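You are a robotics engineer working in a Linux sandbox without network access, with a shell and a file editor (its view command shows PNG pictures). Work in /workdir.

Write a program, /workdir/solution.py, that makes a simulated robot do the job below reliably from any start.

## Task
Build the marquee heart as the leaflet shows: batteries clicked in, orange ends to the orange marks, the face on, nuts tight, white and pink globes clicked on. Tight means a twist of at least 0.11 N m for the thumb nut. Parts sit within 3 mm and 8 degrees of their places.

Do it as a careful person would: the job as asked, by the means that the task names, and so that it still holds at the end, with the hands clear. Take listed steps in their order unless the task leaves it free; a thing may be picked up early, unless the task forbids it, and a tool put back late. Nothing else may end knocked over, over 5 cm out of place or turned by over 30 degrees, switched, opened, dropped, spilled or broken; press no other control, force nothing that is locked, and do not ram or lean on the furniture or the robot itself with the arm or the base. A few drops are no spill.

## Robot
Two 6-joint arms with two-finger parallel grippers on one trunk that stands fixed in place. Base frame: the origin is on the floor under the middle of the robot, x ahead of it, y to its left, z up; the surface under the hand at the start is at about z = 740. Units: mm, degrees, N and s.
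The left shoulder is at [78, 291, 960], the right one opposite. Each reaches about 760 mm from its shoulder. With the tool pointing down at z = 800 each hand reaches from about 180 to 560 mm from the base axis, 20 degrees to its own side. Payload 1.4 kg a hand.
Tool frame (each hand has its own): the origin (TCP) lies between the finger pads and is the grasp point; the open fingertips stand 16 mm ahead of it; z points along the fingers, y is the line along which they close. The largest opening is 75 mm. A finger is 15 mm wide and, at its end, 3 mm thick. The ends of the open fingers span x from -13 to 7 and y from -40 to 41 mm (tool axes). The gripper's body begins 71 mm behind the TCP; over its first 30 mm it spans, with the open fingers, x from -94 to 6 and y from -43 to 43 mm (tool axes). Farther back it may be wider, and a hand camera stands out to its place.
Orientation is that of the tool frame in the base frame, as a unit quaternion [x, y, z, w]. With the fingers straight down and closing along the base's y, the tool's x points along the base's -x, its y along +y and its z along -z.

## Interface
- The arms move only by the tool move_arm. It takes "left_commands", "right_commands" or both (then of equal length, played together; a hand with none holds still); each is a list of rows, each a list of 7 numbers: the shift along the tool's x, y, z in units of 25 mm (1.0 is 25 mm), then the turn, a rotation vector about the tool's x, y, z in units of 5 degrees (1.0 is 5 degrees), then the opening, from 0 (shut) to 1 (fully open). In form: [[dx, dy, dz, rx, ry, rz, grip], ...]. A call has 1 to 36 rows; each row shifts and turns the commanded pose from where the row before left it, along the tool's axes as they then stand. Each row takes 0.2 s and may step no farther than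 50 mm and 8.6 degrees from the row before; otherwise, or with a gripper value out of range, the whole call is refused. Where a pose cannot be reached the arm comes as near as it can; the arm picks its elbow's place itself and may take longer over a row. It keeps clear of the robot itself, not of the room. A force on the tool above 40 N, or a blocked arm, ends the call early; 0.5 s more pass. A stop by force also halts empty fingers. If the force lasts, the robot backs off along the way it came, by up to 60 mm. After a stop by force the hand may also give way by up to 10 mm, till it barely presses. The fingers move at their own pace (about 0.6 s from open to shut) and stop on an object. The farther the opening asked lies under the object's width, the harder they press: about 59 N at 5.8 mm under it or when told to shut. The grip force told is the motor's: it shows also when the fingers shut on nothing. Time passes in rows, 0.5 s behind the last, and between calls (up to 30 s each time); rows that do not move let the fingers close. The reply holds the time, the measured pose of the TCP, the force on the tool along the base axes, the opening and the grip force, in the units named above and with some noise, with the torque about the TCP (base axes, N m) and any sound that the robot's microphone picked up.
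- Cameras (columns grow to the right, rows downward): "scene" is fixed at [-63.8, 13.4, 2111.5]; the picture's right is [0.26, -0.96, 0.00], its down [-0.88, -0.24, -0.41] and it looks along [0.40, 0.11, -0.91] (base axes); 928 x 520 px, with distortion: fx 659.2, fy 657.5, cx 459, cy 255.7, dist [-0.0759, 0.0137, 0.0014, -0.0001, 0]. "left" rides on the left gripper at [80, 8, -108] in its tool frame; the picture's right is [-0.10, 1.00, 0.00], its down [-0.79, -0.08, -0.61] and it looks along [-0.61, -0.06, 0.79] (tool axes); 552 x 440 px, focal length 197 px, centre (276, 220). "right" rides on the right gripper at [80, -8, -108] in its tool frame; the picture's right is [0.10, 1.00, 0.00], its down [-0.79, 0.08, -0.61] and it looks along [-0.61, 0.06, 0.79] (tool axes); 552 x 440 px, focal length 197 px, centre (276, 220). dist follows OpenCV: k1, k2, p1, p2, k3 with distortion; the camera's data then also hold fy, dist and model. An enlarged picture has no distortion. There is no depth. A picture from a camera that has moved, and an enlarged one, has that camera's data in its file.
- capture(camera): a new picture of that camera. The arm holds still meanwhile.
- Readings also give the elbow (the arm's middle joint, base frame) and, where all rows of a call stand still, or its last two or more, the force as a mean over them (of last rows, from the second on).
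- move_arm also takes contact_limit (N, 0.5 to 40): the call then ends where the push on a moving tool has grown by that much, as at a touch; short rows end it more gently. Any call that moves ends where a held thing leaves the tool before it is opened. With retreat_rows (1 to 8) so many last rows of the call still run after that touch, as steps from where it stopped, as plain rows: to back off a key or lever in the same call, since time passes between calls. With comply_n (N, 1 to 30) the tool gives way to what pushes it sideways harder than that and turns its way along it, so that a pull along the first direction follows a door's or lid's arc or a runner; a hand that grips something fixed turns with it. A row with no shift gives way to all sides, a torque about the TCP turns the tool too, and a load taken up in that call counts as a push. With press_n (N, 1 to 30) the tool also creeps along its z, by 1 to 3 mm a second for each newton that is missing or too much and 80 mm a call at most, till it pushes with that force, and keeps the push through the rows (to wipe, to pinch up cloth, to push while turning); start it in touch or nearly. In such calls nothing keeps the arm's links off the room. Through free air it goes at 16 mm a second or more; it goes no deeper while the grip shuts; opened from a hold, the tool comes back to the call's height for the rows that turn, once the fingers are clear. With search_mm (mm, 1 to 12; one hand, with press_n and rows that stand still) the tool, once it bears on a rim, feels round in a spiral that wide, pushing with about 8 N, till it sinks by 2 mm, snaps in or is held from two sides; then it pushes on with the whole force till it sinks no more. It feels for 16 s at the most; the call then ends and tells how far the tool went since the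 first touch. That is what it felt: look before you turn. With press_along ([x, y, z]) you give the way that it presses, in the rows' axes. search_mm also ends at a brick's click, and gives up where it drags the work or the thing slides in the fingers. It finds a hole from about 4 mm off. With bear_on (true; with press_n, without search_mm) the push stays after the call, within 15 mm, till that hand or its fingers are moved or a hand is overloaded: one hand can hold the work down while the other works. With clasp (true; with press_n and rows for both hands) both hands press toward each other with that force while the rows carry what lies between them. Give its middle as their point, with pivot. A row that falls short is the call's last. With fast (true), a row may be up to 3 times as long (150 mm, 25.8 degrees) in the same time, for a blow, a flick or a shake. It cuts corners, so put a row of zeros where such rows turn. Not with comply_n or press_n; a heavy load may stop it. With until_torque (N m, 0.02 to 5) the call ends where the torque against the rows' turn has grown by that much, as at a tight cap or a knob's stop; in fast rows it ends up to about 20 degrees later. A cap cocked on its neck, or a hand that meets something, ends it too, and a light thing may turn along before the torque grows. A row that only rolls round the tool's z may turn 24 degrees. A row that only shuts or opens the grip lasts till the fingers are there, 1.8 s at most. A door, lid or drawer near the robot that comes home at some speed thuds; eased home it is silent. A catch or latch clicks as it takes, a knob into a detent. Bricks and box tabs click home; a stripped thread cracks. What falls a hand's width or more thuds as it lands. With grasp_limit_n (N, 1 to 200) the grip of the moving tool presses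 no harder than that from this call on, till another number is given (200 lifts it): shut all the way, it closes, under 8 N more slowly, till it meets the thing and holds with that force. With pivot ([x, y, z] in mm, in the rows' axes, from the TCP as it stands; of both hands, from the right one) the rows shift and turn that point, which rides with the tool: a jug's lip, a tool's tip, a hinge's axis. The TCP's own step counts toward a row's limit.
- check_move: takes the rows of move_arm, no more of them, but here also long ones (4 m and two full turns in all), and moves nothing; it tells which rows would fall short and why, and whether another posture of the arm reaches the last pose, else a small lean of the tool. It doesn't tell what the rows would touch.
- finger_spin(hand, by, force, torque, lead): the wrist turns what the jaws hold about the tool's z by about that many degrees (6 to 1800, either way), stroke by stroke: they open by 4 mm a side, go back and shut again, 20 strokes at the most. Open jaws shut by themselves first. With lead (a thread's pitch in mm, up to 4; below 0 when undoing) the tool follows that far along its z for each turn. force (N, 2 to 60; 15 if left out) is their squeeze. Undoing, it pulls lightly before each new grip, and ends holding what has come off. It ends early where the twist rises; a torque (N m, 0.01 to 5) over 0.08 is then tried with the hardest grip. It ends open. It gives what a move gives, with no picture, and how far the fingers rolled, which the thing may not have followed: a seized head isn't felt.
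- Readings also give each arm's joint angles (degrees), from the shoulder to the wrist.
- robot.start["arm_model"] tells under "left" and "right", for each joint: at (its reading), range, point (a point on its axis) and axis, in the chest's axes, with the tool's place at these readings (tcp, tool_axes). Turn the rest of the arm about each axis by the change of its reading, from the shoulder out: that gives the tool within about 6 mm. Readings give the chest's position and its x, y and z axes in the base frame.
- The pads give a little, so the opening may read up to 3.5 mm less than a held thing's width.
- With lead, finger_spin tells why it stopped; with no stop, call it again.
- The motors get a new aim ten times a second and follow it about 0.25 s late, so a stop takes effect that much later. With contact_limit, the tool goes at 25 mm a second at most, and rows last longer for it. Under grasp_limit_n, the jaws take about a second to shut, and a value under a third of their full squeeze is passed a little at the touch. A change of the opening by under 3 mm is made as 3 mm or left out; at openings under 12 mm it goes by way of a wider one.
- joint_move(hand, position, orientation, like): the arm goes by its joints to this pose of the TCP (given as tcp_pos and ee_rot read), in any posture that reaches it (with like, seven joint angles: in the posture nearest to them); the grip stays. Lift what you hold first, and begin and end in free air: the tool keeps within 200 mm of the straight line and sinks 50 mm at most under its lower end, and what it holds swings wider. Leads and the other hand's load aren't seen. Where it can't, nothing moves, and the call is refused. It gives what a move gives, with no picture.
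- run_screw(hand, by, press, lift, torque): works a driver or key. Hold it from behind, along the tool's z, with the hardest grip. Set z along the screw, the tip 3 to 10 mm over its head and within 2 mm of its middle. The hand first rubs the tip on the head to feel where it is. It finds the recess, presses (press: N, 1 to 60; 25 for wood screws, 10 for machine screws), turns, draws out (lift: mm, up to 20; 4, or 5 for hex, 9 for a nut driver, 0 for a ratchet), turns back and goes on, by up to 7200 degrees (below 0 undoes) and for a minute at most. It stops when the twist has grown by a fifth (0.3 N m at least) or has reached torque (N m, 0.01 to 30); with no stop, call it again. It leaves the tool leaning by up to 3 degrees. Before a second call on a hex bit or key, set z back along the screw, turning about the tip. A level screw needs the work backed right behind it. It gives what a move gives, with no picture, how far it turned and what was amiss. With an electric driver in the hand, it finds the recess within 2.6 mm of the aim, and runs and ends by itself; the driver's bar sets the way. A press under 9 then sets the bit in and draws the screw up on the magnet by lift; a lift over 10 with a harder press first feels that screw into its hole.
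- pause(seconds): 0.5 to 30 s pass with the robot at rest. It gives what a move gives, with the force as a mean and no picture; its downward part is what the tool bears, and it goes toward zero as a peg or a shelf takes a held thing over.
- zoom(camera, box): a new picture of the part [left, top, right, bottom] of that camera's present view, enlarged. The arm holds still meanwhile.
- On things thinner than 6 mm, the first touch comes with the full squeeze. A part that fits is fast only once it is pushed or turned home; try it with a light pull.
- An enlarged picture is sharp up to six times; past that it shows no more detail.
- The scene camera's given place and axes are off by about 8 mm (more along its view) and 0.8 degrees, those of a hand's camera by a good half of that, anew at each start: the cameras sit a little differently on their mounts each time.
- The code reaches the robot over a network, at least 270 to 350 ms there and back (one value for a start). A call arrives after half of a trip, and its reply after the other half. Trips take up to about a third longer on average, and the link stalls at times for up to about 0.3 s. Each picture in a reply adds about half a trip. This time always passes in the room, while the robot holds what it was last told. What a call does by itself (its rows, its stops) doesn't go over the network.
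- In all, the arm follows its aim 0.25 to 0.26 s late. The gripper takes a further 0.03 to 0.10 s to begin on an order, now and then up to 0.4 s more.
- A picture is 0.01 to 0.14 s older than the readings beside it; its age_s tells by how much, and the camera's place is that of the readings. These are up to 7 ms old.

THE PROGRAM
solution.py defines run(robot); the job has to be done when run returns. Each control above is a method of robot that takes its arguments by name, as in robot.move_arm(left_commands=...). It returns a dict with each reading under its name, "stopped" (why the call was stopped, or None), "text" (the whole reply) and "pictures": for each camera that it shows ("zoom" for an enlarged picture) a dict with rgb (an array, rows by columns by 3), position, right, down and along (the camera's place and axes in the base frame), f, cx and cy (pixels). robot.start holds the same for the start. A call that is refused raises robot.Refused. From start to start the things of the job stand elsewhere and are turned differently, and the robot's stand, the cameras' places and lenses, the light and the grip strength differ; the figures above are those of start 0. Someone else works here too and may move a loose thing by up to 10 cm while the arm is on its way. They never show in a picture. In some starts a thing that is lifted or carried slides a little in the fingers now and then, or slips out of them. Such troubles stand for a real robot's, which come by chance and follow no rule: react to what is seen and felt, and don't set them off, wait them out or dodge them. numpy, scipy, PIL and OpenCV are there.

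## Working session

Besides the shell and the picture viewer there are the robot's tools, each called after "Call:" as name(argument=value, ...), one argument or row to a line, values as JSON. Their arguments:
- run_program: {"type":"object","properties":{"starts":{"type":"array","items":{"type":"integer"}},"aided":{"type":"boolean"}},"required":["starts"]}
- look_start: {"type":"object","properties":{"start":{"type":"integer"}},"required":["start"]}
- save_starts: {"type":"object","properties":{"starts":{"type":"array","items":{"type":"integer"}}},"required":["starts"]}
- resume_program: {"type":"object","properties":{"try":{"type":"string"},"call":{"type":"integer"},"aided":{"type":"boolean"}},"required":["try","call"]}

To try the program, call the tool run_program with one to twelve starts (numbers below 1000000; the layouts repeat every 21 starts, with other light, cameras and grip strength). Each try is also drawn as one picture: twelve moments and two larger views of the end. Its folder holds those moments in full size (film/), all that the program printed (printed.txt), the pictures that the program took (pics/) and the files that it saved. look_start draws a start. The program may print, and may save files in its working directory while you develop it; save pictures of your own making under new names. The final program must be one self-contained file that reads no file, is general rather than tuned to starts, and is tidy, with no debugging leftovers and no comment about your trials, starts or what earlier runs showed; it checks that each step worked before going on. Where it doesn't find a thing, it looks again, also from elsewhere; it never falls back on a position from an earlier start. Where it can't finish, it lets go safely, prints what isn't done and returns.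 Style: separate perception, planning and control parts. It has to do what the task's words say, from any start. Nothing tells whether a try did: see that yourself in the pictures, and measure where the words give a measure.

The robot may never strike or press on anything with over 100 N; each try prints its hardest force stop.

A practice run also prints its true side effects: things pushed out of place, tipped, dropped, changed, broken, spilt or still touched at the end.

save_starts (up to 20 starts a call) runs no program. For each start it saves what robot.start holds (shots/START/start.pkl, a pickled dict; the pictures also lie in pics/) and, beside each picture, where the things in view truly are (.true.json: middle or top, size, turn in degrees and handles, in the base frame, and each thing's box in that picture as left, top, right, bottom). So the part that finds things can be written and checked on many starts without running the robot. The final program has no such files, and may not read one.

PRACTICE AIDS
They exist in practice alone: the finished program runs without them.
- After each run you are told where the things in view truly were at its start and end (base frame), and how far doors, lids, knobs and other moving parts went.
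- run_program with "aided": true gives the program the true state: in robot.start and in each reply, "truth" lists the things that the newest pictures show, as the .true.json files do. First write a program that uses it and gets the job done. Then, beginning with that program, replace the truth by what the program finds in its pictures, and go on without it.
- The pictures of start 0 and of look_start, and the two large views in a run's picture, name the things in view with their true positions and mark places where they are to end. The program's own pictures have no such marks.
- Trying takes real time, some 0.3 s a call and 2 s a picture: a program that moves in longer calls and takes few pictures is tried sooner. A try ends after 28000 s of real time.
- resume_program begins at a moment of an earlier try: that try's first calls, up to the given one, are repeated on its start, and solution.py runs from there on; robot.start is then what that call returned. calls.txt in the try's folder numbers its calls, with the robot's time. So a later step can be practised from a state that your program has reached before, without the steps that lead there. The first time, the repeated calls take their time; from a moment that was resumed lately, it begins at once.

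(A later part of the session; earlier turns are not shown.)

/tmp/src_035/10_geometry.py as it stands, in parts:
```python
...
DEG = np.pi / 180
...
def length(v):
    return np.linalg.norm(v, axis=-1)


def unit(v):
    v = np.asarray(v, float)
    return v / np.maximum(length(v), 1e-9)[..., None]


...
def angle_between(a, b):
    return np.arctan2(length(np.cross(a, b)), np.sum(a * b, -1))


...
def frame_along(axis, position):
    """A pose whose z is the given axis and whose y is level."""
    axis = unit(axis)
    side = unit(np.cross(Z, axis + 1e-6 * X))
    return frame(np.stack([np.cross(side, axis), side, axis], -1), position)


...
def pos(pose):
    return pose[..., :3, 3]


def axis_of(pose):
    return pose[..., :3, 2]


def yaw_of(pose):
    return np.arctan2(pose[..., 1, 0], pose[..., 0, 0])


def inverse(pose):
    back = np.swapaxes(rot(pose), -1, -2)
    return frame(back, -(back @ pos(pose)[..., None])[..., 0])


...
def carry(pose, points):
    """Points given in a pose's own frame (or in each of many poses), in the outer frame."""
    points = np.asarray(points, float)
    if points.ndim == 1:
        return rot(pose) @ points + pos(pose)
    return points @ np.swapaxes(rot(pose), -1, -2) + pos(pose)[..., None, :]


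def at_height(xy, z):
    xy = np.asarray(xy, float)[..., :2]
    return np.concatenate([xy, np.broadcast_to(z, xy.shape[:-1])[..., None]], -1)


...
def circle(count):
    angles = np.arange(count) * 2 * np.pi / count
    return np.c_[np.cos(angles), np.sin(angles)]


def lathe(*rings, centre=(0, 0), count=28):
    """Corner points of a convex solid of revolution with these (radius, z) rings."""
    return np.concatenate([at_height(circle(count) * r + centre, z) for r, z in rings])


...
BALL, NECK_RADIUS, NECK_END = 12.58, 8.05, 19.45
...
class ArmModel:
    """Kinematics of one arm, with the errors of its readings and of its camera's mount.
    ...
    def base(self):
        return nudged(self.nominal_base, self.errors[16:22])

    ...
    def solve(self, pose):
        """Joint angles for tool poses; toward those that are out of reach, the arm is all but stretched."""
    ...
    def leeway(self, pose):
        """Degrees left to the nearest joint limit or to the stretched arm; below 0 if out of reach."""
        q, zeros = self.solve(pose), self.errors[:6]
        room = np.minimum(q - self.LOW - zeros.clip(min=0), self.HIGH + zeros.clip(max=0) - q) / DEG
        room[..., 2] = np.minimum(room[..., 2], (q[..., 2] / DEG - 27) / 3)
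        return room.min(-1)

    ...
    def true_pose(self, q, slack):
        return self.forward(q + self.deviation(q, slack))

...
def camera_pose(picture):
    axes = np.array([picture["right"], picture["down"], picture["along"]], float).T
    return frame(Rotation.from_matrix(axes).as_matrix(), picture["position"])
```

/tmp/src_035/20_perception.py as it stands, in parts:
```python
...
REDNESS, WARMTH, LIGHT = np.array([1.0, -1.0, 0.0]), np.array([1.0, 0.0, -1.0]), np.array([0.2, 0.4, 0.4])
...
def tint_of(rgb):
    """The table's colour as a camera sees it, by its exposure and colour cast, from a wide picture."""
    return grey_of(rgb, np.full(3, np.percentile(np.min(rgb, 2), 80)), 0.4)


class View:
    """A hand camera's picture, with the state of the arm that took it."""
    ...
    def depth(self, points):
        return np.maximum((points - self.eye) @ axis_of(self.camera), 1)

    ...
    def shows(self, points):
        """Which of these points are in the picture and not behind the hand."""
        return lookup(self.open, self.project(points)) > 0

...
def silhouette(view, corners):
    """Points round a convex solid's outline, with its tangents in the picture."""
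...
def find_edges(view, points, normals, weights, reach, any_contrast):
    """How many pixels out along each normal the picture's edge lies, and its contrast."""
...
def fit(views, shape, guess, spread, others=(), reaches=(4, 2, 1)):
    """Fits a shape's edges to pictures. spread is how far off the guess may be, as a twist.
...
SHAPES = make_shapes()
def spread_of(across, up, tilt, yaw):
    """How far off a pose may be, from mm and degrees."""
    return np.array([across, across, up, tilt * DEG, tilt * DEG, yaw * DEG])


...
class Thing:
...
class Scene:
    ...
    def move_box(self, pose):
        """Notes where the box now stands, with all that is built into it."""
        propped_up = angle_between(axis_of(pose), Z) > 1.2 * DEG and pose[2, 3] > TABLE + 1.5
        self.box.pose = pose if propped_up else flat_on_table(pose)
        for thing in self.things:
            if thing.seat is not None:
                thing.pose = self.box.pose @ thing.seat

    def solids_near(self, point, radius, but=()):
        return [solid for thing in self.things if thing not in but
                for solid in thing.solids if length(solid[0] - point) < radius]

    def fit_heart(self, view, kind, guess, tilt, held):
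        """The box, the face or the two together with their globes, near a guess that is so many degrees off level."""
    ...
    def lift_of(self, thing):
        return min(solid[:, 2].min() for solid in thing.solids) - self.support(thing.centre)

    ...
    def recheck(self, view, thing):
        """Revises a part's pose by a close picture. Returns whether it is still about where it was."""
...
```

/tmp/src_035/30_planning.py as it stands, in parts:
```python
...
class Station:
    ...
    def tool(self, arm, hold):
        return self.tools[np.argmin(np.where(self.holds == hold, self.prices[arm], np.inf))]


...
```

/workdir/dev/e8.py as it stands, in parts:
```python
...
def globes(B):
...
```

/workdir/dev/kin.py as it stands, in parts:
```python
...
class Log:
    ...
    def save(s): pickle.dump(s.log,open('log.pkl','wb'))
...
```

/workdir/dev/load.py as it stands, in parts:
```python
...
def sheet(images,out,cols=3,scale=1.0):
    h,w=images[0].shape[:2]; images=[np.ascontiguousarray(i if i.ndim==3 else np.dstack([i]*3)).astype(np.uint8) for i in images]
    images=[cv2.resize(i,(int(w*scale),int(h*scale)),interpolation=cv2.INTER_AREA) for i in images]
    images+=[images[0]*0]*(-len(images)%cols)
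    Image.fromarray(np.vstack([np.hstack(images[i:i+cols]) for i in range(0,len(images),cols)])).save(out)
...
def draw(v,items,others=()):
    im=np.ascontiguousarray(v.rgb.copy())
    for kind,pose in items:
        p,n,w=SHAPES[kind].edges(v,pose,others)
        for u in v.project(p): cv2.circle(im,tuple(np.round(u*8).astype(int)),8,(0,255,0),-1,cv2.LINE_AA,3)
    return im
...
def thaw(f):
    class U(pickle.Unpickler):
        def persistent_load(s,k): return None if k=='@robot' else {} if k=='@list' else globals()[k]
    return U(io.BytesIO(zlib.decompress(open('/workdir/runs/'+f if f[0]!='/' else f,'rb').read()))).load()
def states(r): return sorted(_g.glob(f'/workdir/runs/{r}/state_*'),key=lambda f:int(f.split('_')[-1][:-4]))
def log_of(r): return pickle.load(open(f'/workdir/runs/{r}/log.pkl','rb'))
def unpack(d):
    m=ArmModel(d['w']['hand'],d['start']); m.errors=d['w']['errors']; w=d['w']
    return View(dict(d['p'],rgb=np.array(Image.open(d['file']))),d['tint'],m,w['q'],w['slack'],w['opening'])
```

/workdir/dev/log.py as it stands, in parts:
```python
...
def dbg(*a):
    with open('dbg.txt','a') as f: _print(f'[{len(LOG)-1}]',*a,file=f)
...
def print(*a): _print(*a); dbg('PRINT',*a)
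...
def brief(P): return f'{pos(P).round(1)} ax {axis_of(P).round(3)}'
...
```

```bash
cd /workdir; cp /tmp/solution_final1.py solution.py; grep -n "=====" runs/036_start1060/dbg.txt | tail -7; awk '/===== pink globe 5/,0' runs/036_start1060/dbg.txt | grep -v "push\|offset" | cut -c1-220
```

```text
604:[923] ===== white globe 6 call 923 t 1889.6
634:[963] ===== pink globe 1 call 963 t 1971.5
675:[1016] ===== pink globe 2 call 1016 t 2077.9
716:[1071] ===== pink globe 3 call 1071 t 2192.5
745:[1107] ===== pink globe 4 call 1107 t 2262.1
784:[1161] ===== pink globe 5 call 1161 t 2379.5
826:[1217] ===== pink globe 6 call 1217 t 2499.0
[1161] ===== pink globe 5 call 1161 t 2379.5
[1161] plan pink globe R pick [ 384.6 -363.5  759.6] ax [-0.01  0.04 -1.  ] place [356.9  63.5 761.1] ax [ 0. -0. -1.] rest az 0
[1164] refresh pink globe True [ 385.1 -362.8  753. ] ax [ 0.33 -0.92 -0.24] q0.98 1 true [391.0, -363.0, 753.0] tilt 103 yaw -120.0
[1164] plan pink globe R pick [ 384.3 -361.8  761.4] ax [ 0.05 -0.01 -1.  ] place [354.4  61.3 760.5] ax [ 0.13  0.22 -0.97] rest az 0
[1166] refresh pink globe True [ 384.3 -362.8  753.1] ax [ 0.32 -0.92 -0.24] q1.00 2 true [391.0, -363.0, 753.0] tilt 103 yaw -120.0
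[1168] settle [ 0.64 -0.13 -0.37] [ 0.11  0.09 -0.04]
[1169] fingers 0 -> 22.8 25.7
[1171] hold [-4.2 -0.   8. ] ax [-0.96 -0.01  0.27] q1.00 n74 true [390.0, -363.0, 793.0] tilt 103 yaw -122.0
[1173] hold [-4.3  0.   8.1] ax [-0.97 -0.    0.26] q1.00 n74 true [366.0, 58.0, 779.0] tilt 89 yaw -35.0
[1176] fingers 35.0 -> 34.9 0.1
[1178] refresh pink globe True [359.6  61.8 752.4] ax [ 0.49  0.87 -0.  ] q1.00 1 true [367.0, 53.0, 752.0] tilt 91 yaw -28.0
[1178] plan pink globe L pick [361.3  64.7 760.3] ax [-0.24 -0.43 -0.87] place [410.8 333.2 763.8] ax [ 0.56 -0.56 -0.61] rest az 1
[1179] plan pink globe L pick [361.3  64.7 760.3] ax [-0.24 -0.43 -0.87] place [410.8 333.2 763.8] ax [ 0.56 -0.56 -0.61] rest az 1
[1181] refresh pink globe True [359.4  59.9 754.4] ax [ 0.49  0.87 -0.06] q0.96 2 true [367.0, 53.0, 752.0] tilt 91 yaw -28.0
[1184] settle [ 0.03 -0.22  0.5 ] [-0.09  0.04 -0.03]
[1185] fingers 0 -> 22.8 25.5
[1187] hold [-1.2  0.1 10. ] ax [-0.9  -0.02 -0.43] q1.00 n80 true [365.0, 54.0, 791.0] tilt 91 yaw -30.0
[1189] hold [-1.5  0.1 10.6] ax [-0.9  -0.01 -0.44] q1.00 n81 true [423.0, 324.0, 780.0] tilt 9 yaw -180.0
[1192] fingers 35.0 -> 34.9 0.1
[1194] refresh pink globe True [413.  330.1 759.5] ax [-0.01  0.01  1.  ] q1.00 1 true [421.0, 327.0, 756.0] tilt 0 yaw 180.0
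[1194] plan pink globe L pick [409.  328.6 767. ] ax [ 0.36  0.13 -0.92] place [495.2  85.3 797.7] ax [ 0.16 -0.35 -0.92] last
[1194] plan pink globe L pick [409.  328.6 767. ] ax [ 0.36  0.13 -0.92] place [495.2  85.3 797.7] ax [ 0.16 -0.35 -0.92] last
[1196] refresh pink globe True [412.7 330.9 759.5] ax [-0.01  0.    1.  ] q1.00 2 true [421.0, 327.0, 756.0] tilt 0 yaw 180.0
[1198] settle [ 0.1  -0.59  0.32] [-0.13  0.06  0.  ]
[1199] fingers 0 -> 23.2 21.3
[1201] hold [-2.4  0.   9.4] ax [-0.38 -0.01 -0.92] q1.00 n77 true [421.0, 328.0, 796.0] tilt 1 yaw -180.0
[1203] hold [-1.8  0.2  9.5] ax [-0.38  0.   -0.92] q0.99 n75 true [505.0, 78.0, 814.0] tilt 1 yaw 98.0
[1204] measure heart [ 0.7   0.94 -0.28 -0.03  0.02  0.11] q0.75 n435
[1212] SOUND snap
[1214] fingers 32.16 -> 31.9 0.1
[1216] measure heart [-0.06 -0.01  0.7  -0.04 -0.06  0.16] q0.72 n543
[1217] inspect [ 0.3  0.1 -0.2  0.2 -0.7  0.5] true [506.0, 78.0, 786.0] tilt 0 yaw 97.0
[1217] ===== pink globe 6 call 1217 t 2499.0
[1217] plan pink globe R pick [ 641.  -334.8  759.9] ax [ 0.38 -0.43 -0.82] place [353.4  59.6 759.4] ax [ 0.25  0.43 -0.87] rest az 0
[1220] refresh pink globe True [ 644.5 -337.   752.3] ax [ 0.66 -0.75 -0.02] q1.00 1 true [649.0, -339.0, 752.0] tilt 91 yaw -48.0
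[1220] plan pink globe R pick [ 640.5 -332.6  758.5] ax [ 0.4  -0.45 -0.8 ] place [353.4  59.6 759.4] ax [ 0.25  0.43 -0.87] rest az 0
[1222] refresh pink globe True [ 644.1 -338.2  753.5] ax [ 0.67 -0.75 -0.04] q1.00 2 true [649.0, -339.0, 752.0] tilt 91 yaw -48.0
[1225] settle [ 0.25 -0.6   0.15] [-0.21  0.13 -0.2 ]
[1226] fingers 0 -> 23.5 26.0
[1228] hold [-2.6  0.1  9.6] ax [-0.78  0.01  0.63] q0.99 n71 true [649.0, -337.0, 787.0] tilt 91 yaw -37.0
[1230] hold [-2.8  0.   9.7] ax [-0.78  0.    0.62] q0.99 n74 true [365.0, 56.0, 777.0] tilt 98 yaw 63.0
[1233] fingers 35.0 -> 35.6 0.0
[1235] refresh pink globe True [358.7  66.6 752.5] ax [0.5  0.87 0.01] q0.98 1 true [365.0, 57.0, 752.0] tilt 91 yaw 137.0
[1235] plan pink globe L pick [360.3  69.4 760.4] ax [-0.24 -0.42 -0.87] place [410.8 333.2 763.8] ax [ 0.56 -0.56 -0.61] rest az 1
[1236] plan pink globe L pick [360.3  69.4 760.4] ax [-0.24 -0.42 -0.87] place [410.8 333.2 763.8] ax [ 0.56 -0.56 -0.61] rest az 1
[1238] refresh pink globe True [357.5  64.1 753.8] ax [ 0.5   0.86 -0.04] q0.95 2 true [365.0, 57.0, 752.0] tilt 91 yaw 137.0
[1240] settle [-0.3   0.05  1.2 ] [-0.01  0.09 -0.18]
[1241] fingers 0 -> 22.8 24.8
[1243] hold [-1.4  0.   9.2] ax [-0.9  -0.01 -0.43] q1.00 n81 true [364.0, 58.0, 791.0] tilt 90 yaw 149.0
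[1245] hold [-1.6  0.1  9.6] ax [-0.9  -0.   -0.44] q0.99 n82 true [423.0, 323.0, 781.0] tilt 9 yaw 120.0
[1248] fingers 35.0 -> 34.9 0.2
[1250] refresh pink globe True [411.9 330.3 759.5] ax [ 0.01 -0.01  1.  ] q1.00 1 true [420.0, 327.0, 756.0] tilt 0 yaw 120.0
[1250] plan pink globe L pick [408.8 330.8 767.4] ax [ 0.25 -0.04 -0.97] place [427.4  26.7 798.2] ax [ 0.18 -0.18 -0.97] last
[1250] plan pink globe L pick [408.8 330.8 767.4] ax [ 0.25 -0.04 -0.97] place [427.4  26.7 798.2] ax [ 0.18 -0.18 -0.97] last
[1252] refresh pink globe True [411.5 330.9 759.5] ax [-0.  0.  1.] q1.00 2 true [420.0, 327.0, 756.0] tilt 0 yaw 120.0
[1254] settle [1.03 0.37 0.49] [ 0.1  -0.29 -0.18]
[1255] fingers 0 -> 23.1 26.6
[1257] hold [-2.8  0.   8.7] ax [-0.25  0.01 -0.97] q0.99 n74 true [419.0, 327.0, 797.0] tilt 0 yaw 120.0
[1259] hold [-2.6  0.1  8.2] ax [-0.26  0.01 -0.97] q0.96 n74 true [436.0, 20.0, 812.0] tilt 1 yaw 85.0
[1260] measure heart [0.27 0.27 0.08 0.03 0.05 0.01] q0.71 n487
[1265] SOUND snap
[1267] fingers 32.16 -> 32.1 0.0
[1269] measure heart [-0.13 -0.6   0.51 -0.03 -0.03  0.02] q0.71 n565
[1270] inspect [ 0.2  0.2 -0.4  0.5 -0.4  0.2] true [438.0, 20.0, 786.0] tilt 0 yaw 85.0
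[1272] measure heart [-0.23 -0.02  1.19 -0.05  0.26 -0.12] q0.88 n608
[1274] PRINT The heart is built.
```

```bash
cd /workdir; sed -n 175,345p src/10_geometry.py; cat src/40_control.py
```

```text
# The kit. Box and face have their origin in the middle of the underside and the tip toward -y.
LOBE = (52.06, 39.11) + 65.94 * circle(24)[np.arange(-3, 10)]
OUTLINE = mirrored([(0.0, -109.2), (6.85, -106.46), *LOBE, (0.0, 78.75)])
POSTS = mirrored([(0.0, -74.35), (30.45, -41.54), (60.92, -8.72), (88.37, 26.21), (78.54, 67.23),
                  (36.98, 74.42), (0.0, 51.88)])
STUDS = np.array([(0.0, -33.0), (52.05, 33.05), (-52.05, 33.05)])
HOLDERS = np.array([(0.0, -8.0), (0.0, 27.8)])
BOX_WALL, BOX_FLOOR, BOX_HEIGHT = 3.8, 5.0, 26.8
FACE_WALL, FACE_PLATE, FACE_HEIGHT = 3.8, 4.0, 18.0
DECK = BOX_HEIGHT + FACE_PLATE
POST_RADIUS, POST_SHOULDER, POST_TIP_RADIUS, POST_TOP = 4.6, 36.8, 2.5, 39.3
LED_RADIUS, LED_TOP = 2.6, 39.8
STUD_RADIUS, STUD_TOP, THREAD_LENGTH, THREAD_PITCH = 3.0, 37.8, 5.0, 1.0
POST_HOLE, STUD_HOLE = 5.43, 3.56
HOLDER_FLOOR, HOLDER_TOP, HOLDER_GAP, HOLDER_END = 7.8, 18.8, 12.5, 29.0

# Loose parts have their z along their axis: a globe's from the neck to the ball (origin in the
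# middle of the ball), a nut's from the hub to the head (origin in the middle of the head), a
# battery's toward its orange end.
PARTS = {"battery": 2, "nut": 3, "white globe": 6, "pink globe": 6}
BALL, NECK_RADIUS, NECK_END = 12.58, 8.05, 19.45
NUT_RADIUS, NUT_HALF, NUT_BORE, HUB_RADIUS, HUB_END, COUNTERSINK = 10.4, 5.03, 3.3, 7.5, 10.05, 1.5
CELL_RADIUS, CELL_HALF, CELL_BAND = 6.93, 24.4, 9.0
BOARD_HEIGHT, PEG_HEIGHT = 8.0, 6.0

# The hand, in the tool frame.
FULL_OPENING = 75.0
TOOL_DOWN = np.diag([-1.0, 1.0, -1.0])


def finger_section(z):
    """A finger's least x and its thickness at this z."""
    return -4.5 - 0.85 * (16 - z), np.interp(z, (-54, -10, 16), (23, 7, 3))


def hand_solids(opening):
    """Corner points of the convex pieces of the hand that its own camera can see."""
    solids = [block((-94, 8), (-47, 47), (-63, -95)), block((-74, -14), (-30, 30), (-90, -150))]
    for side, span in product((-1, 1), ((16, -10), (-10, -54, -70))):
        corners = []
        for z in span:
            back, thick = finger_section(z)
            corners += product((back, 6), (side * opening / 2, side * (opening / 2 + thick)), [z])
        solids.append(np.array(corners))
    return solids


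class ArmModel:
    """Kinematics of one arm, with the errors of its readings and of its camera's mount.

    Joints: base, shoulder, elbow, wrist pitch, wrist yaw, roll.
    """

    LOW = np.array([-120, -88, 2, -88, -88, -118]) * DEG
    HIGH = np.array([120, 118, 175, 88, 88, 118]) * DEG
    BACKLASH = np.array([0.13, 0.01, 0.01, 0.02, 0.06, 0.01]) * DEG
    SAG = np.array([0, 0.06, 0.02, 0.47, 0.65, 0]) * DEG  # per N m of gravity
    STIFFNESS = np.array([75, 75, 75, 19, 11, 9.0])  # N m per radian
    LINKS = np.array([(20, 0, 0), (0, 0, 264), (-60, 0, 245), (0, 0, 74), (0, 0, 0), (44, 0, 166.3)])
    AXES = np.array([Z, Y, Y, Y, -X, Z])
    MASSES = ((1, 1.4, (0, 0, 132)), (2, 1.0, (-30, 0, 122)), (3, 0.47, (0, 0, 37)),
              (4, 1.1, (0, 0, 59)))  # link, kg, centre
    # Expected size of the errors: joint zeros, sag, the camera's shift and turn, the base's.
    SPREAD = np.r_[np.array([0.5, 1, 1, 3, 1.5, 3, 0.03, 0.06, 0.12, 0.3]) * DEG,
                   [7.0] * 3, [0.4 * DEG] * 3, 14, 6, 4, np.array([0.3, 1, 0.1]) * DEG]

    def __init__(self, hand, start):
        self.hand = hand
        self.sign = 1 if hand == "left" else -1
        points = np.array(start["arm_model"][hand]["point"])
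        self.nominal_base = frame(position=np.round(start["chest position"]) + at_height(points[0], points[1][2]))
        picture = start["pictures"][hand]
        self.home = np.array([25 * self.sign, -15, 108, 76, 0, 0]) * DEG  # out of the other arm's way
        self.errors = np.zeros(len(self.SPREAD))
        self.nominal_mount = inverse(self.read_pose(start)) @ camera_pose(picture)

    @property
    def base(self):
        return nudged(self.nominal_base, self.errors[16:22])

    @property
    def mount(self):
        return nudged(self.nominal_mount, self.errors[10:16])

    def chain(self, q, base):
        """Place and rotation of each link, and the pose of the tool."""
        place, rotation = np.broadcast_to(pos(base), q.shape[:-1] + (3,)), rot(base)
        turns = turn(q[..., None] * self.AXES)
        places, rotations = [], []
        for i, link in enumerate(self.LINKS):
            rotation = rotation @ turns[..., i, :, :]
            places.append(place)
            rotations.append(rotation)
            place = place + rotation @ link
        return np.stack(places, -2), np.stack(rotations, -3), frame(rotation, place)

    def forward(self, q):
        return self.chain(q, self.base)[2]

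    def jacobian(self, q, point):
        places, rotations, _ = self.chain(q, self.nominal_base)
        axes = (rotations @ self.AXES[..., None])[..., 0]
        return np.swapaxes(np.concatenate([np.cross(axes, point[..., None, :] - places), axes], -1), -1, -2)

    def overreach(self, q, point, wrench):
        """How far beyond their places the joints are commanded to put a force and a torque on a point."""
        torques = (wrench * np.repeat([1e-3, 1], 3))[..., None, :] @ self.jacobian(q, point)
        return torques[..., 0, :] * (1 / self.STIFFNESS + self.SAG)

    def solve(self, pose):
        """Joint angles for tool poses; toward those that are out of reach, the arm is all but stretched."""
        pose = inverse(self.base) @ pose
        wrist = carry(pose, -self.LINKS[5])
        heading = np.arctan2(wrist[..., 1], wrist[..., 0])
        local = about(Z, -heading) @ rot(pose)
        yaw = np.arcsin(np.clip(local[..., 1, 2], -1, 1))
        pitch = np.arctan2(local[..., 0, 2], local[..., 2, 2]) % (2 * np.pi)
        roll = np.arctan2(local[..., 1, 0], local[..., 1, 1])
        out = length(wrist[..., :2]) - self.LINKS[0, 0] - self.LINKS[3, 2] * np.sin(pitch)
        up = wrist[..., 2] - self.LINKS[3, 2] * np.cos(pitch)
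        upper, fore = length(self.LINKS[1:3])
        bend = np.arccos(np.clip((out ** 2 + up ** 2 - upper ** 2 - fore ** 2) / (2 * upper * fore), -1, 0.98))
        shoulder = np.arctan2(out, up) - np.arctan2(fore * np.sin(bend), upper + fore * np.cos(bend))
        elbow = bend - np.arctan2(self.LINKS[2, 0], self.LINKS[2, 2])
        return np.stack([heading, shoulder, elbow, pitch - shoulder - elbow, yaw, roll], -1)

    def leeway(self, pose):
        """Degrees left to the nearest joint limit or to the stretched arm; below 0 if out of reach."""
        q, zeros = self.solve(pose), self.errors[:6]
        room = np.minimum(q - self.LOW - zeros.clip(min=0), self.HIGH + zeros.clip(max=0) - q) / DEG
        room[..., 2] = np.minimum(room[..., 2], (q[..., 2] / DEG - 27) / 3)
        return room.min(-1)

    def deviation(self, q, slack):
        """True minus read joint angles. slack (-1 to 1) is the side of the backlash taken up."""
        places, rotations, _ = self.chain(q, self.base)
        axes = (rotations @ self.AXES[..., None])[..., 0]
        torque = np.zeros(q.shape)
        for link, mass, centre in self.MASSES:
            lever = (places[..., link, :] + rotations[..., link, :, :] @ centre)[..., None, :] - places
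            moment = lever[..., 0] * axes[..., 1] - lever[..., 1] * axes[..., 0]
            torque += 9.81e-3 * mass * moment * (np.arange(6) <= link)
        sag = self.SAG + np.r_[0, self.errors[6:10], 0]
        return self.errors[:6] + sag * torque - self.BACKLASH * slack

    def true_pose(self, q, slack):
        return self.forward(q + self.deviation(q, slack))

    def read_pose(self, reply):
        rotation = Rotation.from_quat(reply[self.hand + "_ee_rot"]).as_matrix()
        return frame(rotation, reply[self.hand + "_tcp_pos"])

    def read_joints(self, reply):
        """Joint angles from all the rounded readings together."""
        told = np.array(reply[self.hand + "_joint angles"])
        q = np.array([-self.sign * told[0], told[1], told[3], told[4],
                      self.sign * (told[5] - 90), -self.sign * told[6]]) * DEG
        places, _, tool = self.chain(q, self.nominal_base)
        elbow = self.jacobian(q, places[2])[:3] * (np.arange(6) < 2)
        slopes = np.r_[self.jacobian(q, pos(tool)), elbow, np.eye(6)]
        misses = np.r_[twist_between(tool, self.read_pose(reply)),
                       reply[self.hand + "_elbow"] - places[2], np.zeros(6)]
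        noise = np.repeat([0.1, 0.04 * DEG, 0.1, 0.04 * DEG, 0.04 * DEG], 3)
        return q + np.linalg.lstsq(slopes / noise[:, None], misses / noise, rcond=None)[0]


def camera_pose(picture):
    axes = np.array([picture["right"], picture["down"], picture["along"]], float).T
    return frame(Rotation.from_matrix(axes).as_matrix(), picture["position"])


# ======================================================================================
# Control
# ======================================================================================


class Stopped(Failed):
    """The robot ended a move early."""


def downward(*forces):
    return np.outer(forces, [0, 0, -1, 0, 0, 0])


class Arm:
    """Moves one arm to true poses, allowing for the errors of its readings and for its friction.

    It pushes by commanding each joint beyond its place, as far as that joint's softness calls for.
    """

    def __init__(self, robot, hand):
        self.robot, self.hand = robot, hand
        self.model = ArmModel(hand, robot.start)
        picture = robot.start["pictures"][hand]
        self.lens, self.tint = {key: picture[key] for key in ("f", "cx", "cy")}, tint_of(picture["rgb"])
        self.friction = np.array([0.22, 0.7, 0.5, 0.3, 0.33, 0.28]) * DEG
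        self.slack = np.zeros(6)
        self.q = self.aim = self.model.read_joints(robot.start)  # read and commanded joint angles
        self.doubt = np.ones(6)  # how far the next reading may revise the commanded angles
        self.grip, self.heard = 1.0, ""
        self.note(robot.start)

    @property
    def pose(self):
        return self.model.true_pose(self.q, self.slack)

    def moved_to(self, q):
        self.slack = np.clip(self.slack + (q - self.q) / self.model.BACKLASH, -1, 1)
        self.q = q

    def note(self, reply):
        self.moved_to(self.model.read_joints(reply))
        self.opening = reply[self.hand + "_grip_width"]
        self.force = np.array(reply[self.hand + "_ft_force"])
        self.torque = np.array(reply[self.hand + "_wrist_torque"])

    def send(self, rows, **options):
        for first in range(0, len(rows), 36):
            commands = [[*map(float, row), self.grip] for row in rows[first:first + 36]]
            try:
                reply = self.robot.move_arm(**{self.hand + "_commands": commands}, **options)
            except self.robot.Refused as refusal:
                raise Failed(f"a move was refused: {refusal}")
            self.heard += str(reply.get("heard", ""))
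            if any("out of reach" in reading for reading in reply):
                self.doubt = np.ones(6)
            if reply["stopped"]:
                break
        return reply

    def rows_through(self, aims):
        poses = self.model.chain(np.array([self.aim, *aims]), self.model.nominal_base)[2]
        poses = np.concatenate([poses[:1]] + [line(a, b, 44.5) for a, b in zip(poses, poses[1:])])
        steps = inverse(poses[:-1]) @ poses[1:]
        return np.c_[pos(steps) / 25, turn_vector(rot(steps)) / (5 * DEG)]

    def joints_for(self, poses):
        """The readings at which the tool truly has these poses."""
        q = self.model.solve(np.asarray(poses))
        return q - self.model.deviation(q - self.model.errors[:6], 0)

    def command(self, aims, hold, **options):
        reply = self.send(np.r_[self.rows_through(aims), np.zeros((hold, 6))], **options)
        if reply["stopped"]:
            self.note(reply)
            self.aim, self.doubt = self.q, np.ones(6)
            raise Stopped(reply["stopped"])
        self.aim = [self.aim, *aims][-1]
        self.doubt = self.doubt + np.clip(0.5 - self.doubt, 0, 0.003 * len(aims))
        return reply

    def follow(self, poses, touching=False):
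        """Runs through these poses, one a row."""
        q, slack, aims, track = self.q, self.slack, [], []
        for goal in self.joints_for(poses):
            miss = goal + self.model.BACKLASH * slack - q
            way = np.sign(miss) * (np.abs(miss) > 0.03 * DEG)
            slack = np.where(way, way, slack)
            q = np.where(way, goal + self.model.BACKLASH * slack, q)
            aims.append(q + way * self.friction)
            track.append(q)
        reply = self.command(aims, 1)
        if not touching:
            lag = self.model.read_joints(reply) - q
            self.learn(np.array(track) + np.linspace(0, lag, len(track) + 1)[1:], way)
        self.note(reply)

    def tuck_in(self):
        """Swings the arm home from a place high over the table."""
        self.follow(paced(self.model.forward(np.linspace(self.model.solve(self.pose), self.model.home, 80)), 40))

    def settle(self, pose, point):
        """Corrects the tool's pose till a point that rides with it is close enough, or the hand bears on something.

        Returns how far off that point remains.
        """
        for tolerance in (1.3, 1.7, 2, 2, 2, 2.5, 2.5, 3, 3, 3.5, np.inf):
            miss = length(carry(self.pose, point) - carry(pose, point))
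            if miss < tolerance or self.force[2] > 7:
                return miss
            self.follow([pose])

    def push(self, poses, point, wrenches, hold=1):
        """Puts forces (N) and torques (N m) on a point that rides with the tool, one a row."""
        q = self.joints_for(poses)
        self.note(self.command(q + self.model.overreach(q, carry(poses, point), wrenches), hold))

    def set_fingers(self, gap, **options):
        self.grip = gap / FULL_OPENING
        self.note(self.command([], 2, **options))

    def learn(self, track, way):
        """Joints that slid up to the end of a move show their friction and where the command stands."""
        slid = np.zeros(6)
        for q in track:
            slid = 0.7 * slid + q - self.q
            self.moved_to(q)
        sliding = slid * way > 0.3 * DEG
        lag = self.aim - self.q
        surplus = lag - np.where(sliding, way * self.friction, lag.clip(-self.friction, self.friction))
        self.friction += 0.06 * sliding * (self.doubt < 0.4) * np.clip(way * surplus, -0.3 * DEG, 0.3 * DEG)
        self.aim = self.aim - self.doubt * surplus
        self.doubt = np.where(sliding, np.maximum(self.doubt / (1 + self.doubt), 0.06), self.doubt)

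    def look(self, points=None, least=184):
        """A picture, enlarged to show these points if any are given."""
        if points is None:
            picture = self.robot.capture(camera=self.hand)["pictures"][self.hand]
        else:
            box = zoom_box(self.model, self.lens, self.pose, points, least)
            picture = self.robot.zoom(camera=self.hand, box=box)["pictures"]["zoom"]
        tool = camera_pose(picture) @ inverse(self.model.nominal_mount)
        self.q = self.model.solve(self.model.base @ inverse(self.model.nominal_base) @ tool)
        return View(picture, self.tint, self.model, self.q, self.slack, self.opening)
```

```bash
cd /workdir; cat > dev/replay1060.py <<'E'
exec(open('/workdir/dev/load.py').read())
log=log_of('036_start1060'); job=thaw(states('036_start1060')[-2]); scene=job.scene
def view_of(n,opening,run='035_start1060'):
    p=json.load(open(f'/workdir/runs/{run}/pics/{n}_zoom.json')); p['rgb']=np.array(Image.open(f'/workdir/runs/{run}/pics/{n}_zoom.png'))
    out=[]
    for arm in job.arms:
        m=arm.model; tool=camera_pose(p)@inverse(m.nominal_mount)
        q=m.solve(m.base@inverse(m.nominal_base)@tool)
        out.append(View(p,arm.tint,m,q,np.zeros(6),opening))
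    return out
if __name__=='__main__':
    print(brief(scene.box.pose) if 'brief' in globals() else scene.box.centre)
    for n in (1168,1173,1175,1180,1182):
        for v in view_of(n,35): print(n,v.model.hand,v.model.leeway(v.tool).round(),pos(v.tool),axis_of(v.tool))
E
python3 dev/replay1060.py; grep -n "measure heart\|measure box" runs/036_start1060/dbg.txt | awk '{print $0}' | head -30
```

```text
[470.67  -6.78 740.  ]
1168 left -50.0 [365.76  88.68 792.71] [-0.19  0.34 -0.92]
1168 right 15.0 [361.3   60.83 785.28] [-0.27  0.27 -0.93]
1173 left -45.0 [367.15  81.81 808.27] [-0.25  0.38 -0.89]
1173 right 15.0 [362.5   55.24 801.62] [-0.33  0.31 -0.89]
1175 left -39.0 [359.43  86.54 814.48] [-0.23  0.28 -0.93]
1175 right 14.0 [356.22  58.65 807.85] [-0.31  0.21 -0.93]
1180 left -39.0 [362.68  86.31 808.79] [-0.23  0.29 -0.93]
1180 right 14.0 [359.45  58.47 802.24] [-0.31  0.21 -0.93]
1182 left -43.0 [347.39  96.64 799.83] [ 0.55 -0.27 -0.79]
1182 right 11.0 [353.25  65.92 792.79] [ 0.5  -0.35 -0.79]
12:[94] measure box [-0.07 -0.36  0.17 -0.1  -0.02 -0.07] q0.88 n626
21:[102] measure box [ 0.16 -1.2   0.84 -0.13 -0.08  0.09] q0.89 n664
33:[120] measure box [-1.38 -0.19  0.11 -0.13  0.   -0.13] q0.85 n726
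42:[128] measure box [ 1.1   0.04  0.67 -0.19 -0.04  0.1 ] q0.85 n738
52:[144] measure box [ 0.94  1.02  0.72  0.12 -0.16  0.  ] q0.78 n221
56:[152] measure box [-0.75 -0.75  0.17  0.1  -0.14 -0.05] q0.79 n213
60:[160] measure heart [-0.29  0.21  0.12 -0.04  0.3   0.02] q0.93 n293
71:[174] measure heart [-0.36  0.3  -0.06  0.    0.18  0.17] q0.96 n252
77:[180] measure heart [-1.64 -1.41 -0.9  -0.05  0.24 -0.17] q0.96 n233
80:[183] measure heart [ 0.62 -0.13  0.52 -0.06  0.07  0.02] q0.98 n270
84:[189] measure heart [-0.53  1.49 -0.09  0.05  0.02 -0.02] q0.91 n271
89:[196] measure heart [ 0.06  0.06  0.42 -0.02 -0.1   0.06] q0.90 n269
94:[203] measure heart [ 0.55  0.02  0.12  0.03 -0.07 -0.03] q0.88 n269
99:[210] measure heart [ 1.   -0.15  0.31  0.03 -0.04  0.05] q0.92 n272
107:[220] measure heart [ 1.69 -0.32  0.09 -0.   -0.04  0.14] q0.93 n272
112:[227] measure heart [ 0.67  0.09  0.27  0.04 -0.01  0.03] q0.91 n273
120:[237] measure heart [ 0.25  0.16  0.45  0.04 -0.02  0.  ] q0.87 n270
125:[244] measure heart [ 1.24 -0.13  0.17  0.03 -0.03  0.01] q0.89 n273
130:[251] measure heart [ 0.76 -0.28  0.37  0.02 -0.03  0.03] q0.86 n272
135:[258] measure heart [ 0.72  0.12  0.42  0.03 -0.07  0.06] q0.89 n275
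140:[265] measure heart [ 1.48 -0.08 -0.04 -0.   -0.05  0.05] q0.91 n274
145:[272] measure heart [ 1.39 -0.18  0.37  0.01 -0.03  0.2 ] q0.88 n272
150:[279] measure heart [ 0.89 -0.03  0.29  0.01 -0.03  0.1 ] q0.89 n270
157:[288] measure heart [ 0.55 -0.3   0.14  0.05  0.   -0.06] q0.91 n273
164:[297] measure heart [ 1.95  0.37  0.23  0.03 -0.01  0.17] q0.87 n271
169:[304] measure heart [ 1.86 -0.36  0.14  0.01 -0.03  0.13] q0.83 n273
174:[311] measure heart [ 1.64 -0.5   0.27 -0.02 -0.08 -0.06] q0.85 n273
179:[318] measure heart [ 1.35  0.7   0.15 -0.   -0.04 -0.1 ] q0.86 n273
181:[321] measure heart [-0.53 -0.53  0.03 -0.01  0.07 -0.03] q0.95 n274
192:[337] measure heart [ 0.34 -0.7  -1.19 -0.16  0.39 -0.05] q0.93 n200
```

```bash
cd /workdir; cat > dev/t_flip.py <<'E'
exec(open('/workdir/dev/replay1060.py').read().split("if __name__")[0])
def brief(P): return f'{pos(P).round(1)} ax {axis_of(P).round(2)}'
v=view_of(1194,75)[1]
s=scene.fit_heart(v,'heart',scene.box.pose,0.3,None); s=scene.fit_heart(v,'heart',s.pose,0.3,None); print('box',brief(s.pose),s.share,s.count, yaw_of(s.pose)/DEG)
scene.move_box(s.pose)
scene.parts=[p for p in scene.parts if p.seat is not None]
ims=[]
def best_held(v,kind):
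    R=[]
    for ax in [Z,-Z,*at_height(circle(12),0),*at_height(circle(8),1),*at_height(circle(8),-1)]:
        R.append(fit([v],SHAPES[kind],v.tool@frame_along(ax,np.array([-3,0,9.])),spread_of(2,2,20,20),reaches=(4,3,2,1)))
    R.sort(key=lambda s:-s.merit); out=[]
    for s in R:
        if all(angle_between(axis_of(s.pose),axis_of(o.pose))>15*DEG for o in out): out.append(s)
    return out[:3]
for n in (1168,1180,1182):
    v=view_of(n,23)[1]
    for s in best_held(v,'pink globe'): print(n,'world',brief(s.pose),'hold',brief(inverse(v.tool)@s.pose),round(s.share,2),s.count)
v=view_of(1168,23)[1]; s=best_held(v,'pink globe')[0]
t=Thing('pink globe',frame_along(at_height(axis_of(s.pose),0),at_height(pos(s.pose),752.5))); scene.parts.append(t); print(brief(t.pose))
for n in (1173,1175):
    v=view_of(n,35 if n==1173 else 40)[1]
    r=scene.recheck(v,t); print(n,r,brief(t.pose),t.quality,scene.lift_of(t))
    ims.append(draw(v,[('pink globe',t.pose)],scene.solids_near(t.centre,70,but=[t])))
sheet(ims,'/tmp/m.png',2)
E
python3 dev/t_flip.py
```

```text
box [473.1 -14.  738.4] ax [0. 0. 1.] 0.07415570196185615 168 -89.4964632998628
1168 world [355.7  66.4 775.4] ax [-0.41  0.91 -0.04] hold [-3.6  0.  12.1] ax [-0.85 -0.35  0.39] 0.99 73
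1168 world [356.   66.1 775.7] ax [0.39 0.3  0.87] hold [-3.3  0.  11.7] ax [-0.27 -0.49 -0.83] 0.95 74
1168 world [355.7  66.4 775.4] ax [0.15 0.91 0.38] hold [-3.6  0.  12.1] ax [-0.65 -0.75 -0.15] 0.69 85
1180 world [352.8  62.9 794.7] ax [-0.61  0.8   0.01] hold [-4.5  0.  10. ] ax [-0.88 -0.33  0.35] 1.0 72
1180 world [353.   62.7 794.9] ax [0.28 0.34 0.89] hold [-4.4  0.   9.7] ax [-0.29 -0.45 -0.84] 0.97 70
1180 world [352.9  62.8 794.8] ax [-0.83  0.35 -0.44] hold [-4.4  0.   9.9] ax [-0.65  0.17  0.74] 0.69 91
1182 world [355.4  64.3 782. ] ax [-0.2   0.54 -0.82] hold [-4.5  0.1 10.2] ax [-0.88 -0.32  0.36] 1.0 72
1182 world [355.4  64.3 782.3] ax [-0.36  0.79  0.51] hold [-4.3  0.1  9.9] ax [-0.28 -0.44 -0.85] 0.97 72
1182 world [355.4  64.3 781.9] ax [-0.07  0.96 -0.25] hold [-4.5  0.1 10.2] ax [-0.64 -0.75 -0.17] 0.73 85
[355.7  66.4 752.5] ax [-0.41  0.91  0.  ]
1173 True [353.4  59.  754. ] ax [ 0.58 -0.69  0.44] 0.6738560056934754 -1.7394018622256908
1175 True [352.5  59.4 755.3] ax [ 0.63 -0.57  0.53] 0.8401801091604358 -1.7743503783618735
```

```bash
cd /workdir; ls runs | cut -d_ -f1 | sort | uniq -c | tail -14; du -sh runs; cat > tools/flips.py <<'E'
import re,glob,sys,numpy as np
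tot=bad=0
for b in sys.argv[1:]:
    for f in sorted(glob.glob(f'/workdir/runs/{b}_*/dbg.txt')):
        for l in open(f):
            m=re.match(r'\[(\d+)\] refresh (\w+ globe) True \[(.*?)\] ax \[(.*?)\] q(\S+) (\d) true \[(.*?)\] tilt (\d+)',l)
            if not m: continue
            c=np.array(m[3].split(),float); ax=np.array(m[4].split(),float); tc=np.array(m[7].split(','),float)
            if np.linalg.norm(c-tc)>22: continue
            tot+=1; t=np.degrees(np.arccos(np.clip(ax[2],-1,1)))
            if abs(t-float(m[8]))>25: bad+=1; print(f.split('/')[-2],l.strip()[:170],round(t))
print(tot,bad)
E
python3 tools/flips.py 029 030 031 034
```

```text
     12 021
      1 022
     12 023
     12 024
     12 025
      1 026
     12 027
      1 028
     12 029
     12 030
     12 031
     12 034
     12 035
      1 036
4.9G	runs
029_start742 [763] refresh white globe True [399.3 329.6 758.8] ax [-0.03 -0.92  0.39] q0.97 1 true [390.0, 328.0, 756.0] tilt 0 yaw -106.0 67
029_start742 [765] refresh white globe True [399.3 329.3 759.3] ax [ 0.06 -0.89  0.46] q0.95 2 true [390.0, 328.0, 756.0] tilt 0 yaw -106.0 63
029_start742 [1043] refresh white globe True [ 455.4 -202.1  760.3] ax [-0.99  0.08 -0.13] q0.91 1 true [449.0, -202.0, 763.0] tilt 158 yaw 129.0 97
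029_start742 [1045] refresh white globe True [ 455.3 -202.4  760.8] ax [-0.99  0.07 -0.11] q0.81 2 true [449.0, -202.0, 763.0] tilt 158 yaw 129.0 96
029_start742 [1060] refresh white globe True [ 464.2 -122.8  760.5] ax [-0.97 -0.19 -0.14] q0.92 1 true [456.0, -121.0, 763.0] tilt 158 yaw -81.0 98
029_start742 [1062] refresh white globe True [ 464.3 -123.1  760.5] ax [-0.97 -0.21 -0.14] q0.77 2 true [456.0, -121.0, 763.0] tilt 158 yaw -81.0 98
029_start748 [682] refresh white globe True [401.3 361.1 753. ] ax [ 0.51 -0.61 -0.61] q0.86 1 true [407.0, 356.0, 751.0] tilt 73 yaw -116.0 128
029_start759 [990] refresh white globe True [ 383.7 -103.9  760.5] ax [-0.98 -0.19  0.04] q0.90 1 true [388.0, -106.0, 763.0] tilt 158 yaw -102.0 88
029_start759 [992] refresh white globe True [ 382.6 -104.7  761.4] ax [-0.98 -0.19  0.04] q0.75 2 true [388.0, -106.0, 763.0] tilt 158 yaw -102.0 88
031_start850 [813] refresh white globe True [ 490.1 -438.3  753.3] ax [ 0.84  0.45 -0.3 ] q0.97 1 true [494.0, -442.0, 752.0] tilt 75 yaw -127.0 107
031_start855 [592] refresh white globe True [ 328.6 -176.4  758.3] ax [-0.05  0.81  0.58] q0.87 2 true [330.0, -179.0, 756.0] tilt 84 yaw -52.0 55
031_start855 [783] refresh white globe True [ 329.3 -362.7  761.7] ax [ 0.2  -0.8   0.57] q0.93 1 true [332.0, -363.0, 756.0] tilt 0 yaw -136.0 55
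034_start952 [916] refresh pink globe True [635.4 -90.4 751.6] ax [ 0.94 -0.24 -0.23] q0.94 1 true [624.0, -86.0, 752.0] tilt 75 yaw 142.0 103
2235 13
```

```bash
cd /workdir; cat > dev/globe_set.py <<'E'
exec(open('/workdir/dev/load.py').read())
def cases(batches,every=1):
    for b in batches:
        for f in sorted(_g.glob(f'/workdir/runs/{b}_*/dbg.txt')):
            run=f.split('/')[-2]; log=log_of(run); kind=None; k=0
            files=[x for x in sorted((x for x in os.listdir(f'/workdir/runs/{run}/pics') if x.endswith('.png')),key=lambda x:int(x.split('_')[0])) if int(x.split('_')[0])>0]
            idx=np.cumsum([0,0]+[len(x['reply']['pictures']) for x in log[1:]])
            tint={h:tint_of(np.array(Image.open(f'/workdir/runs/{run}/pics/000_{h}.png'))) for h in('left','right')}
            for l in open(f):
                m=re.match(r'\[\d+\] plan (.*?) [LR] pick',l)
                if m: kind=m[1]
                m=re.match(r'\[(\d+)\] (hold|refresh \w+ globe True) \[(.*?)\] ax \[(.*?)\] q(\S+) \S+ true \[(.*?)\] tilt (\d+)',l)
                if not m or 'globe' not in kind: continue
                n=int(m[1])
                if n>=len(log) or 'view' not in log[n]: continue
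                k+=1
                e=log[n]; (_,p),=e['reply']['pictures'].items()
                yield dict(run=run,n=n,held=m[2]=='hold',kind=kind,c=np.array(m[3].split(),float),ax=unit(np.array(m[4].split(),float)),q=float(m[5]),tc=np.array(m[6].split(','),float),tilt=float(m[7]),
                           w=e['view'],start={a:b for a,b in log[0]['reply'].items() if a!='truth'},p=p,file=f'/workdir/runs/{run}/pics/{files[idx[n]]}',tint=tint[e['view']['hand']])
def pose_of(d,v):
    P=frame_along(d['ax'],d['c']); return v.tool@P if d['held'] else P
if __name__=='__main__':
    D=list(cases(['029','030','031','034'])); pickle.dump(D,open('/tmp/globes.pkl','wb')); print(len(D),sum(d['held'] for d in D))
    bad=0
    for d in D:
        if not d['held']: continue
        m=ArmModel(d['w']['hand'],d['start']); m.errors=d['w']['errors']; P=m.true_pose(d['w']['q'],d['w']['slack'])@frame_along(d['ax'],d['c'])
        t=angle_between(axis_of(P),Z)/DEG
        if abs(t-d['tilt'])>20 and length(pos(P)-d['tc'])<25: print(d['run'],d['n'],d['kind'],round(t),d['tilt'],d['q'])
E
time python3 dev/globe_set.py
```

```text
Traceback (most recent call last):
  File "/workdir/dev/globe_set.py", line 23, in <module>
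    D=list(cases(['029','030','031','034'])); pickle.dump(D,open('/tmp/globes.pkl','wb')); print(len(D),sum(d['held'] for d in D))
  File "/workdir/dev/globe_set.py", line 6, in cases
    files=[x for x in sorted((x for x in os.listdir(f'/workdir/runs/{run}/pics') if x.endswith('.png')),key=lambda x:int(x.split('_')[0])) if int(x.split('_')[0])>0]
                                         ~~~~~~~~~~^^^^^^^^^^^^^^^^^^^^^^^^^^^^^
FileNotFoundError: [Errno 2] No such file or directory: '/workdir/runs/029_start735/pics'

real	0m1.055s
user	0m1.045s
sys	0m0.130s
```

```bash
cd /workdir; for d in runs/*; do [ -d $d/pics ] && [ -f $d/dbg.txt ] && echo -n "$(basename $d) "; done; df -h /workdir | tail -1; sed -i "s/run=f.split('\/')\[-2\]; log=log_of(run); kind=None; k=0/run=f.split('\/')[-2]\n            if not os.path.isdir(f'\/workdir\/runs\/{run}\/pics'): continue\n            log=log_of(run); kind=None; k=0/; s/\['029','030','031','034'\]/['029','030','031','034','036']/" dev/globe_set.py; time python3 dev/globe_set.py
```

```text
031_start840 031_start844 031_start845 031_start846 031_start848 031_start849 031_start850 031_start852 031_start854 031_start855 031_start859 031_start860 034_start15 034_start5006 034_start5008 034_start5019 034_start5038 034_start840 034_start946 034_start948 034_start952 034_start956 034_start958 034_start962 036_start1060 /dev/vda        252G  6.7G   75G   9% /
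3046 1510
034_start958 676 white globe 52 91.0 0.97
034_start958 678 white globe 60 99.0 0.88
real	0m8.133s
user	0m7.559s
sys	0m0.282s
```

```bash
cd /workdir; cat > dev/t_bore.py <<'E'
exec(open('/workdir/dev/globe_set.py').read().split("if __name__")[0])
D=pickle.load(open('/tmp/globes.pkl','rb'))
BORE=float(sys.argv[1]); step=int(sys.argv[2])
def mirror(v,P):
    s=unit(pos(P)-v.eye); a=axis_of(P); return frame_along(a-2*s*(a@s),pos(P))
def ring_share(v,P,r,W):
    pts,nrm=silhouette(v,carry(P,lathe((r,-NECK_END),count=40))); nrm=unit(nrm[:,::-1]*(1,-1))
    ok=v.shows(pts)
    if ok.sum()<8: return np.nan,np.nan
    off,con=find_edges(v,pts[ok],nrm[ok],np.tile(W,(ok.sum(),1)),1.2,True)
    sc=v.f/v.depth(pts[ok]); tr=np.clip((con-0.015)/0.04,0,1)
    return np.mean(tr*(np.abs(off)<0.6*sc)),np.median((off/sc)[tr>0.5]) if (tr>0.5).any() else np.nan
out=[]
for d in D[::step]:
    v=unpack(d); P=pose_of(d,v); sh=SHAPES[d['kind']]
    s=fit([v],sh,P,spread_of(1.5,1.5,4,4),reaches=(2,1)); P=s.pose
    facing=axis_of(P)@unit(pos(P)-v.eye)
    m=fit([v],sh,mirror(v,P),spread_of(1.5,1.5,8,8),reaches=(2,1.5,1))
    F=P if facing>0 else m.pose
    f2=unit(v.eye-carry(F,-NECK_END*Z))@-axis_of(F)
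    out.append((d['held'],'white' in d['kind'],facing,f2,s.share,m.share,*ring_share(v,F,BORE,-LIGHT),*ring_share(v,F,NECK_RADIUS,LIGHT),d['n'],len(out)*step))
O=np.array(out,float); np.save('/tmp/bore.npy',O)
for held in (1,0):
  for white in (1,0):
    for name,sel in(('toward',O[:,2]>0),('away',O[:,2]<0)):
        for lo,hi in((0.15,0.3),(0.3,0.6),(0.6,1)):
            o=O[sel&(O[:,0]==held)&(O[:,1]==white)&(O[:,3]>lo)&(O[:,3]<=hi)]
            if len(o): print('held' if held else 'rest','white' if white else 'pink ',name,lo,len(o),'share diff',np.percentile(o[:,4]-o[:,5],[5,50,95]),'bore',np.nanpercentile(o[:,6],[1,5,50,95,99]),'off',np.nanmedian(o[:,7]).round(2),'rim',np.nanpercentile(o[:,8],[5,50,95]))
E
time python3 dev/t_bore.py 5.3 1 2>&1 | grep -v Warn
```

```text
held white toward 0.15 8 share diff [0.01 0.08 0.16] bore [0.27 0.32 0.75 0.96 0.99] off 0.42 rim [0.74 0.86 1.  ]
held white toward 0.3 24 share diff [0.02 0.1  0.22] bore [0.13 0.33 0.69 0.86 0.88] off 0.22 rim [0.36 0.71 0.88]
held white toward 0.6 52 share diff [-0.02  0.15  0.27] bore [0.27 0.36 0.55 0.8  0.86] off 0.16 rim [0.45 0.89 1.  ]
held white away 0.15 24 share diff [0.07 0.18 0.31] bore [0.   0.   0.12 0.45 0.5 ] off 0.77 rim [0.15 0.39 0.49]
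held white away 0.3 79 share diff [0.06 0.18 0.45] bore [0.   0.01 0.11 0.33 0.37] off 0.92 rim [0.19 0.49 0.67]
held white away 0.6 383 share diff [0.07 0.18 0.35] bore [0.04 0.09 0.23 0.4  0.54] off 0.22 rim [0.2  0.44 0.6 ]
held pink  toward 0.15 6 share diff [0.02 0.12 0.17] bore [0.74 0.76 0.93 0.99 1.  ] off -0.11 rim [0.05 0.39 0.97]
held pink  toward 0.3 45 share diff [0.05 0.15 0.21] bore [0.49 0.59 0.67 0.84 0.86] off 0.35 rim [0.53 0.73 0.91]
held pink  toward 0.6 41 share diff [0.06 0.2  0.34] bore [0.33 0.39 0.55 0.76 0.87] off 0.48 rim [0.69 0.92 1.  ]
held pink  away 0.15 28 share diff [0.16 0.24 0.31] bore [0.   0.   0.11 0.41 0.42] off 0.78 rim [0.18 0.37 0.48]
held pink  away 0.3 67 share diff [0.1  0.25 0.46] bore [0.   0.   0.09 0.33 0.41] off 0.87 rim [0.09 0.44 0.58]
held pink  away 0.6 350 share diff [0.09 0.19 0.3 ] bore [0.03 0.04 0.18 0.32 0.38] off 0.38 rim [0.31 0.42 0.56]
rest white toward 0.15 33 share diff [-0.01  0.02  0.12] bore [0.26 0.31 0.59 0.92 0.94] off 0.44 rim [0.5  0.89 0.98]
rest white toward 0.3 53 share diff [-0.    0.1   0.13] bore [0.12 0.19 0.62 0.82 0.85] off 0.36 rim [0.45 0.85 0.98]
rest white toward 0.6 33 share diff [0.03 0.1  0.17] bore [0.24 0.25 0.47 0.62 0.71] off 0.15 rim [0.47 0.83 0.95]
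rest white away 0.15 107 share diff [-0.    0.15  0.22] bore [0.01 0.01 0.05 0.32 0.4 ] off 0.83 rim [0.18 0.4  0.63]
rest white away 0.3 74 share diff [0.05 0.11 0.17] bore [0.01 0.01 0.06 0.25 0.35] off 0.98 rim [0.26 0.5  0.62]
rest white away 0.6 330 share diff [0.09 0.14 0.31] bore [0.03 0.08 0.19 0.45 0.53] off 0.07 rim [0.12 0.37 0.53]
rest pink  toward 0.15 27 share diff [-0.02  0.01  0.07] bore [0.05 0.19 0.81 1.   1.  ] off 0.29 rim [0.61 0.82 0.98]
rest pink  toward 0.3 80 share diff [0.04 0.11 0.18] bore [0.25 0.38 0.68 0.83 0.87] off 0.34 rim [0.57 0.8  0.95]
rest pink  toward 0.6 22 share diff [0.1  0.16 0.2 ] bore [0.23 0.28 0.49 0.56 0.56] off 0.5 rim [0.77 0.91 0.95]
rest pink  away 0.15 53 share diff [0.   0.12 0.21] bore [0.   0.   0.05 0.37 0.72] off 0.74 rim [0.3  0.51 0.6 ]
rest pink  away 0.3 148 share diff [0.07 0.14 0.17] bore [0.   0.   0.03 0.18 0.22] off 1.2 rim [0.4  0.49 0.57]
rest pink  away 0.6 272 share diff [0.12 0.16 0.26] bore [0.03 0.06 0.13 0.37 0.53] off -0.03 rim [0.27 0.37 0.52]
real	1m33.886s
user	1m24.764s
sys	0m1.449s
```

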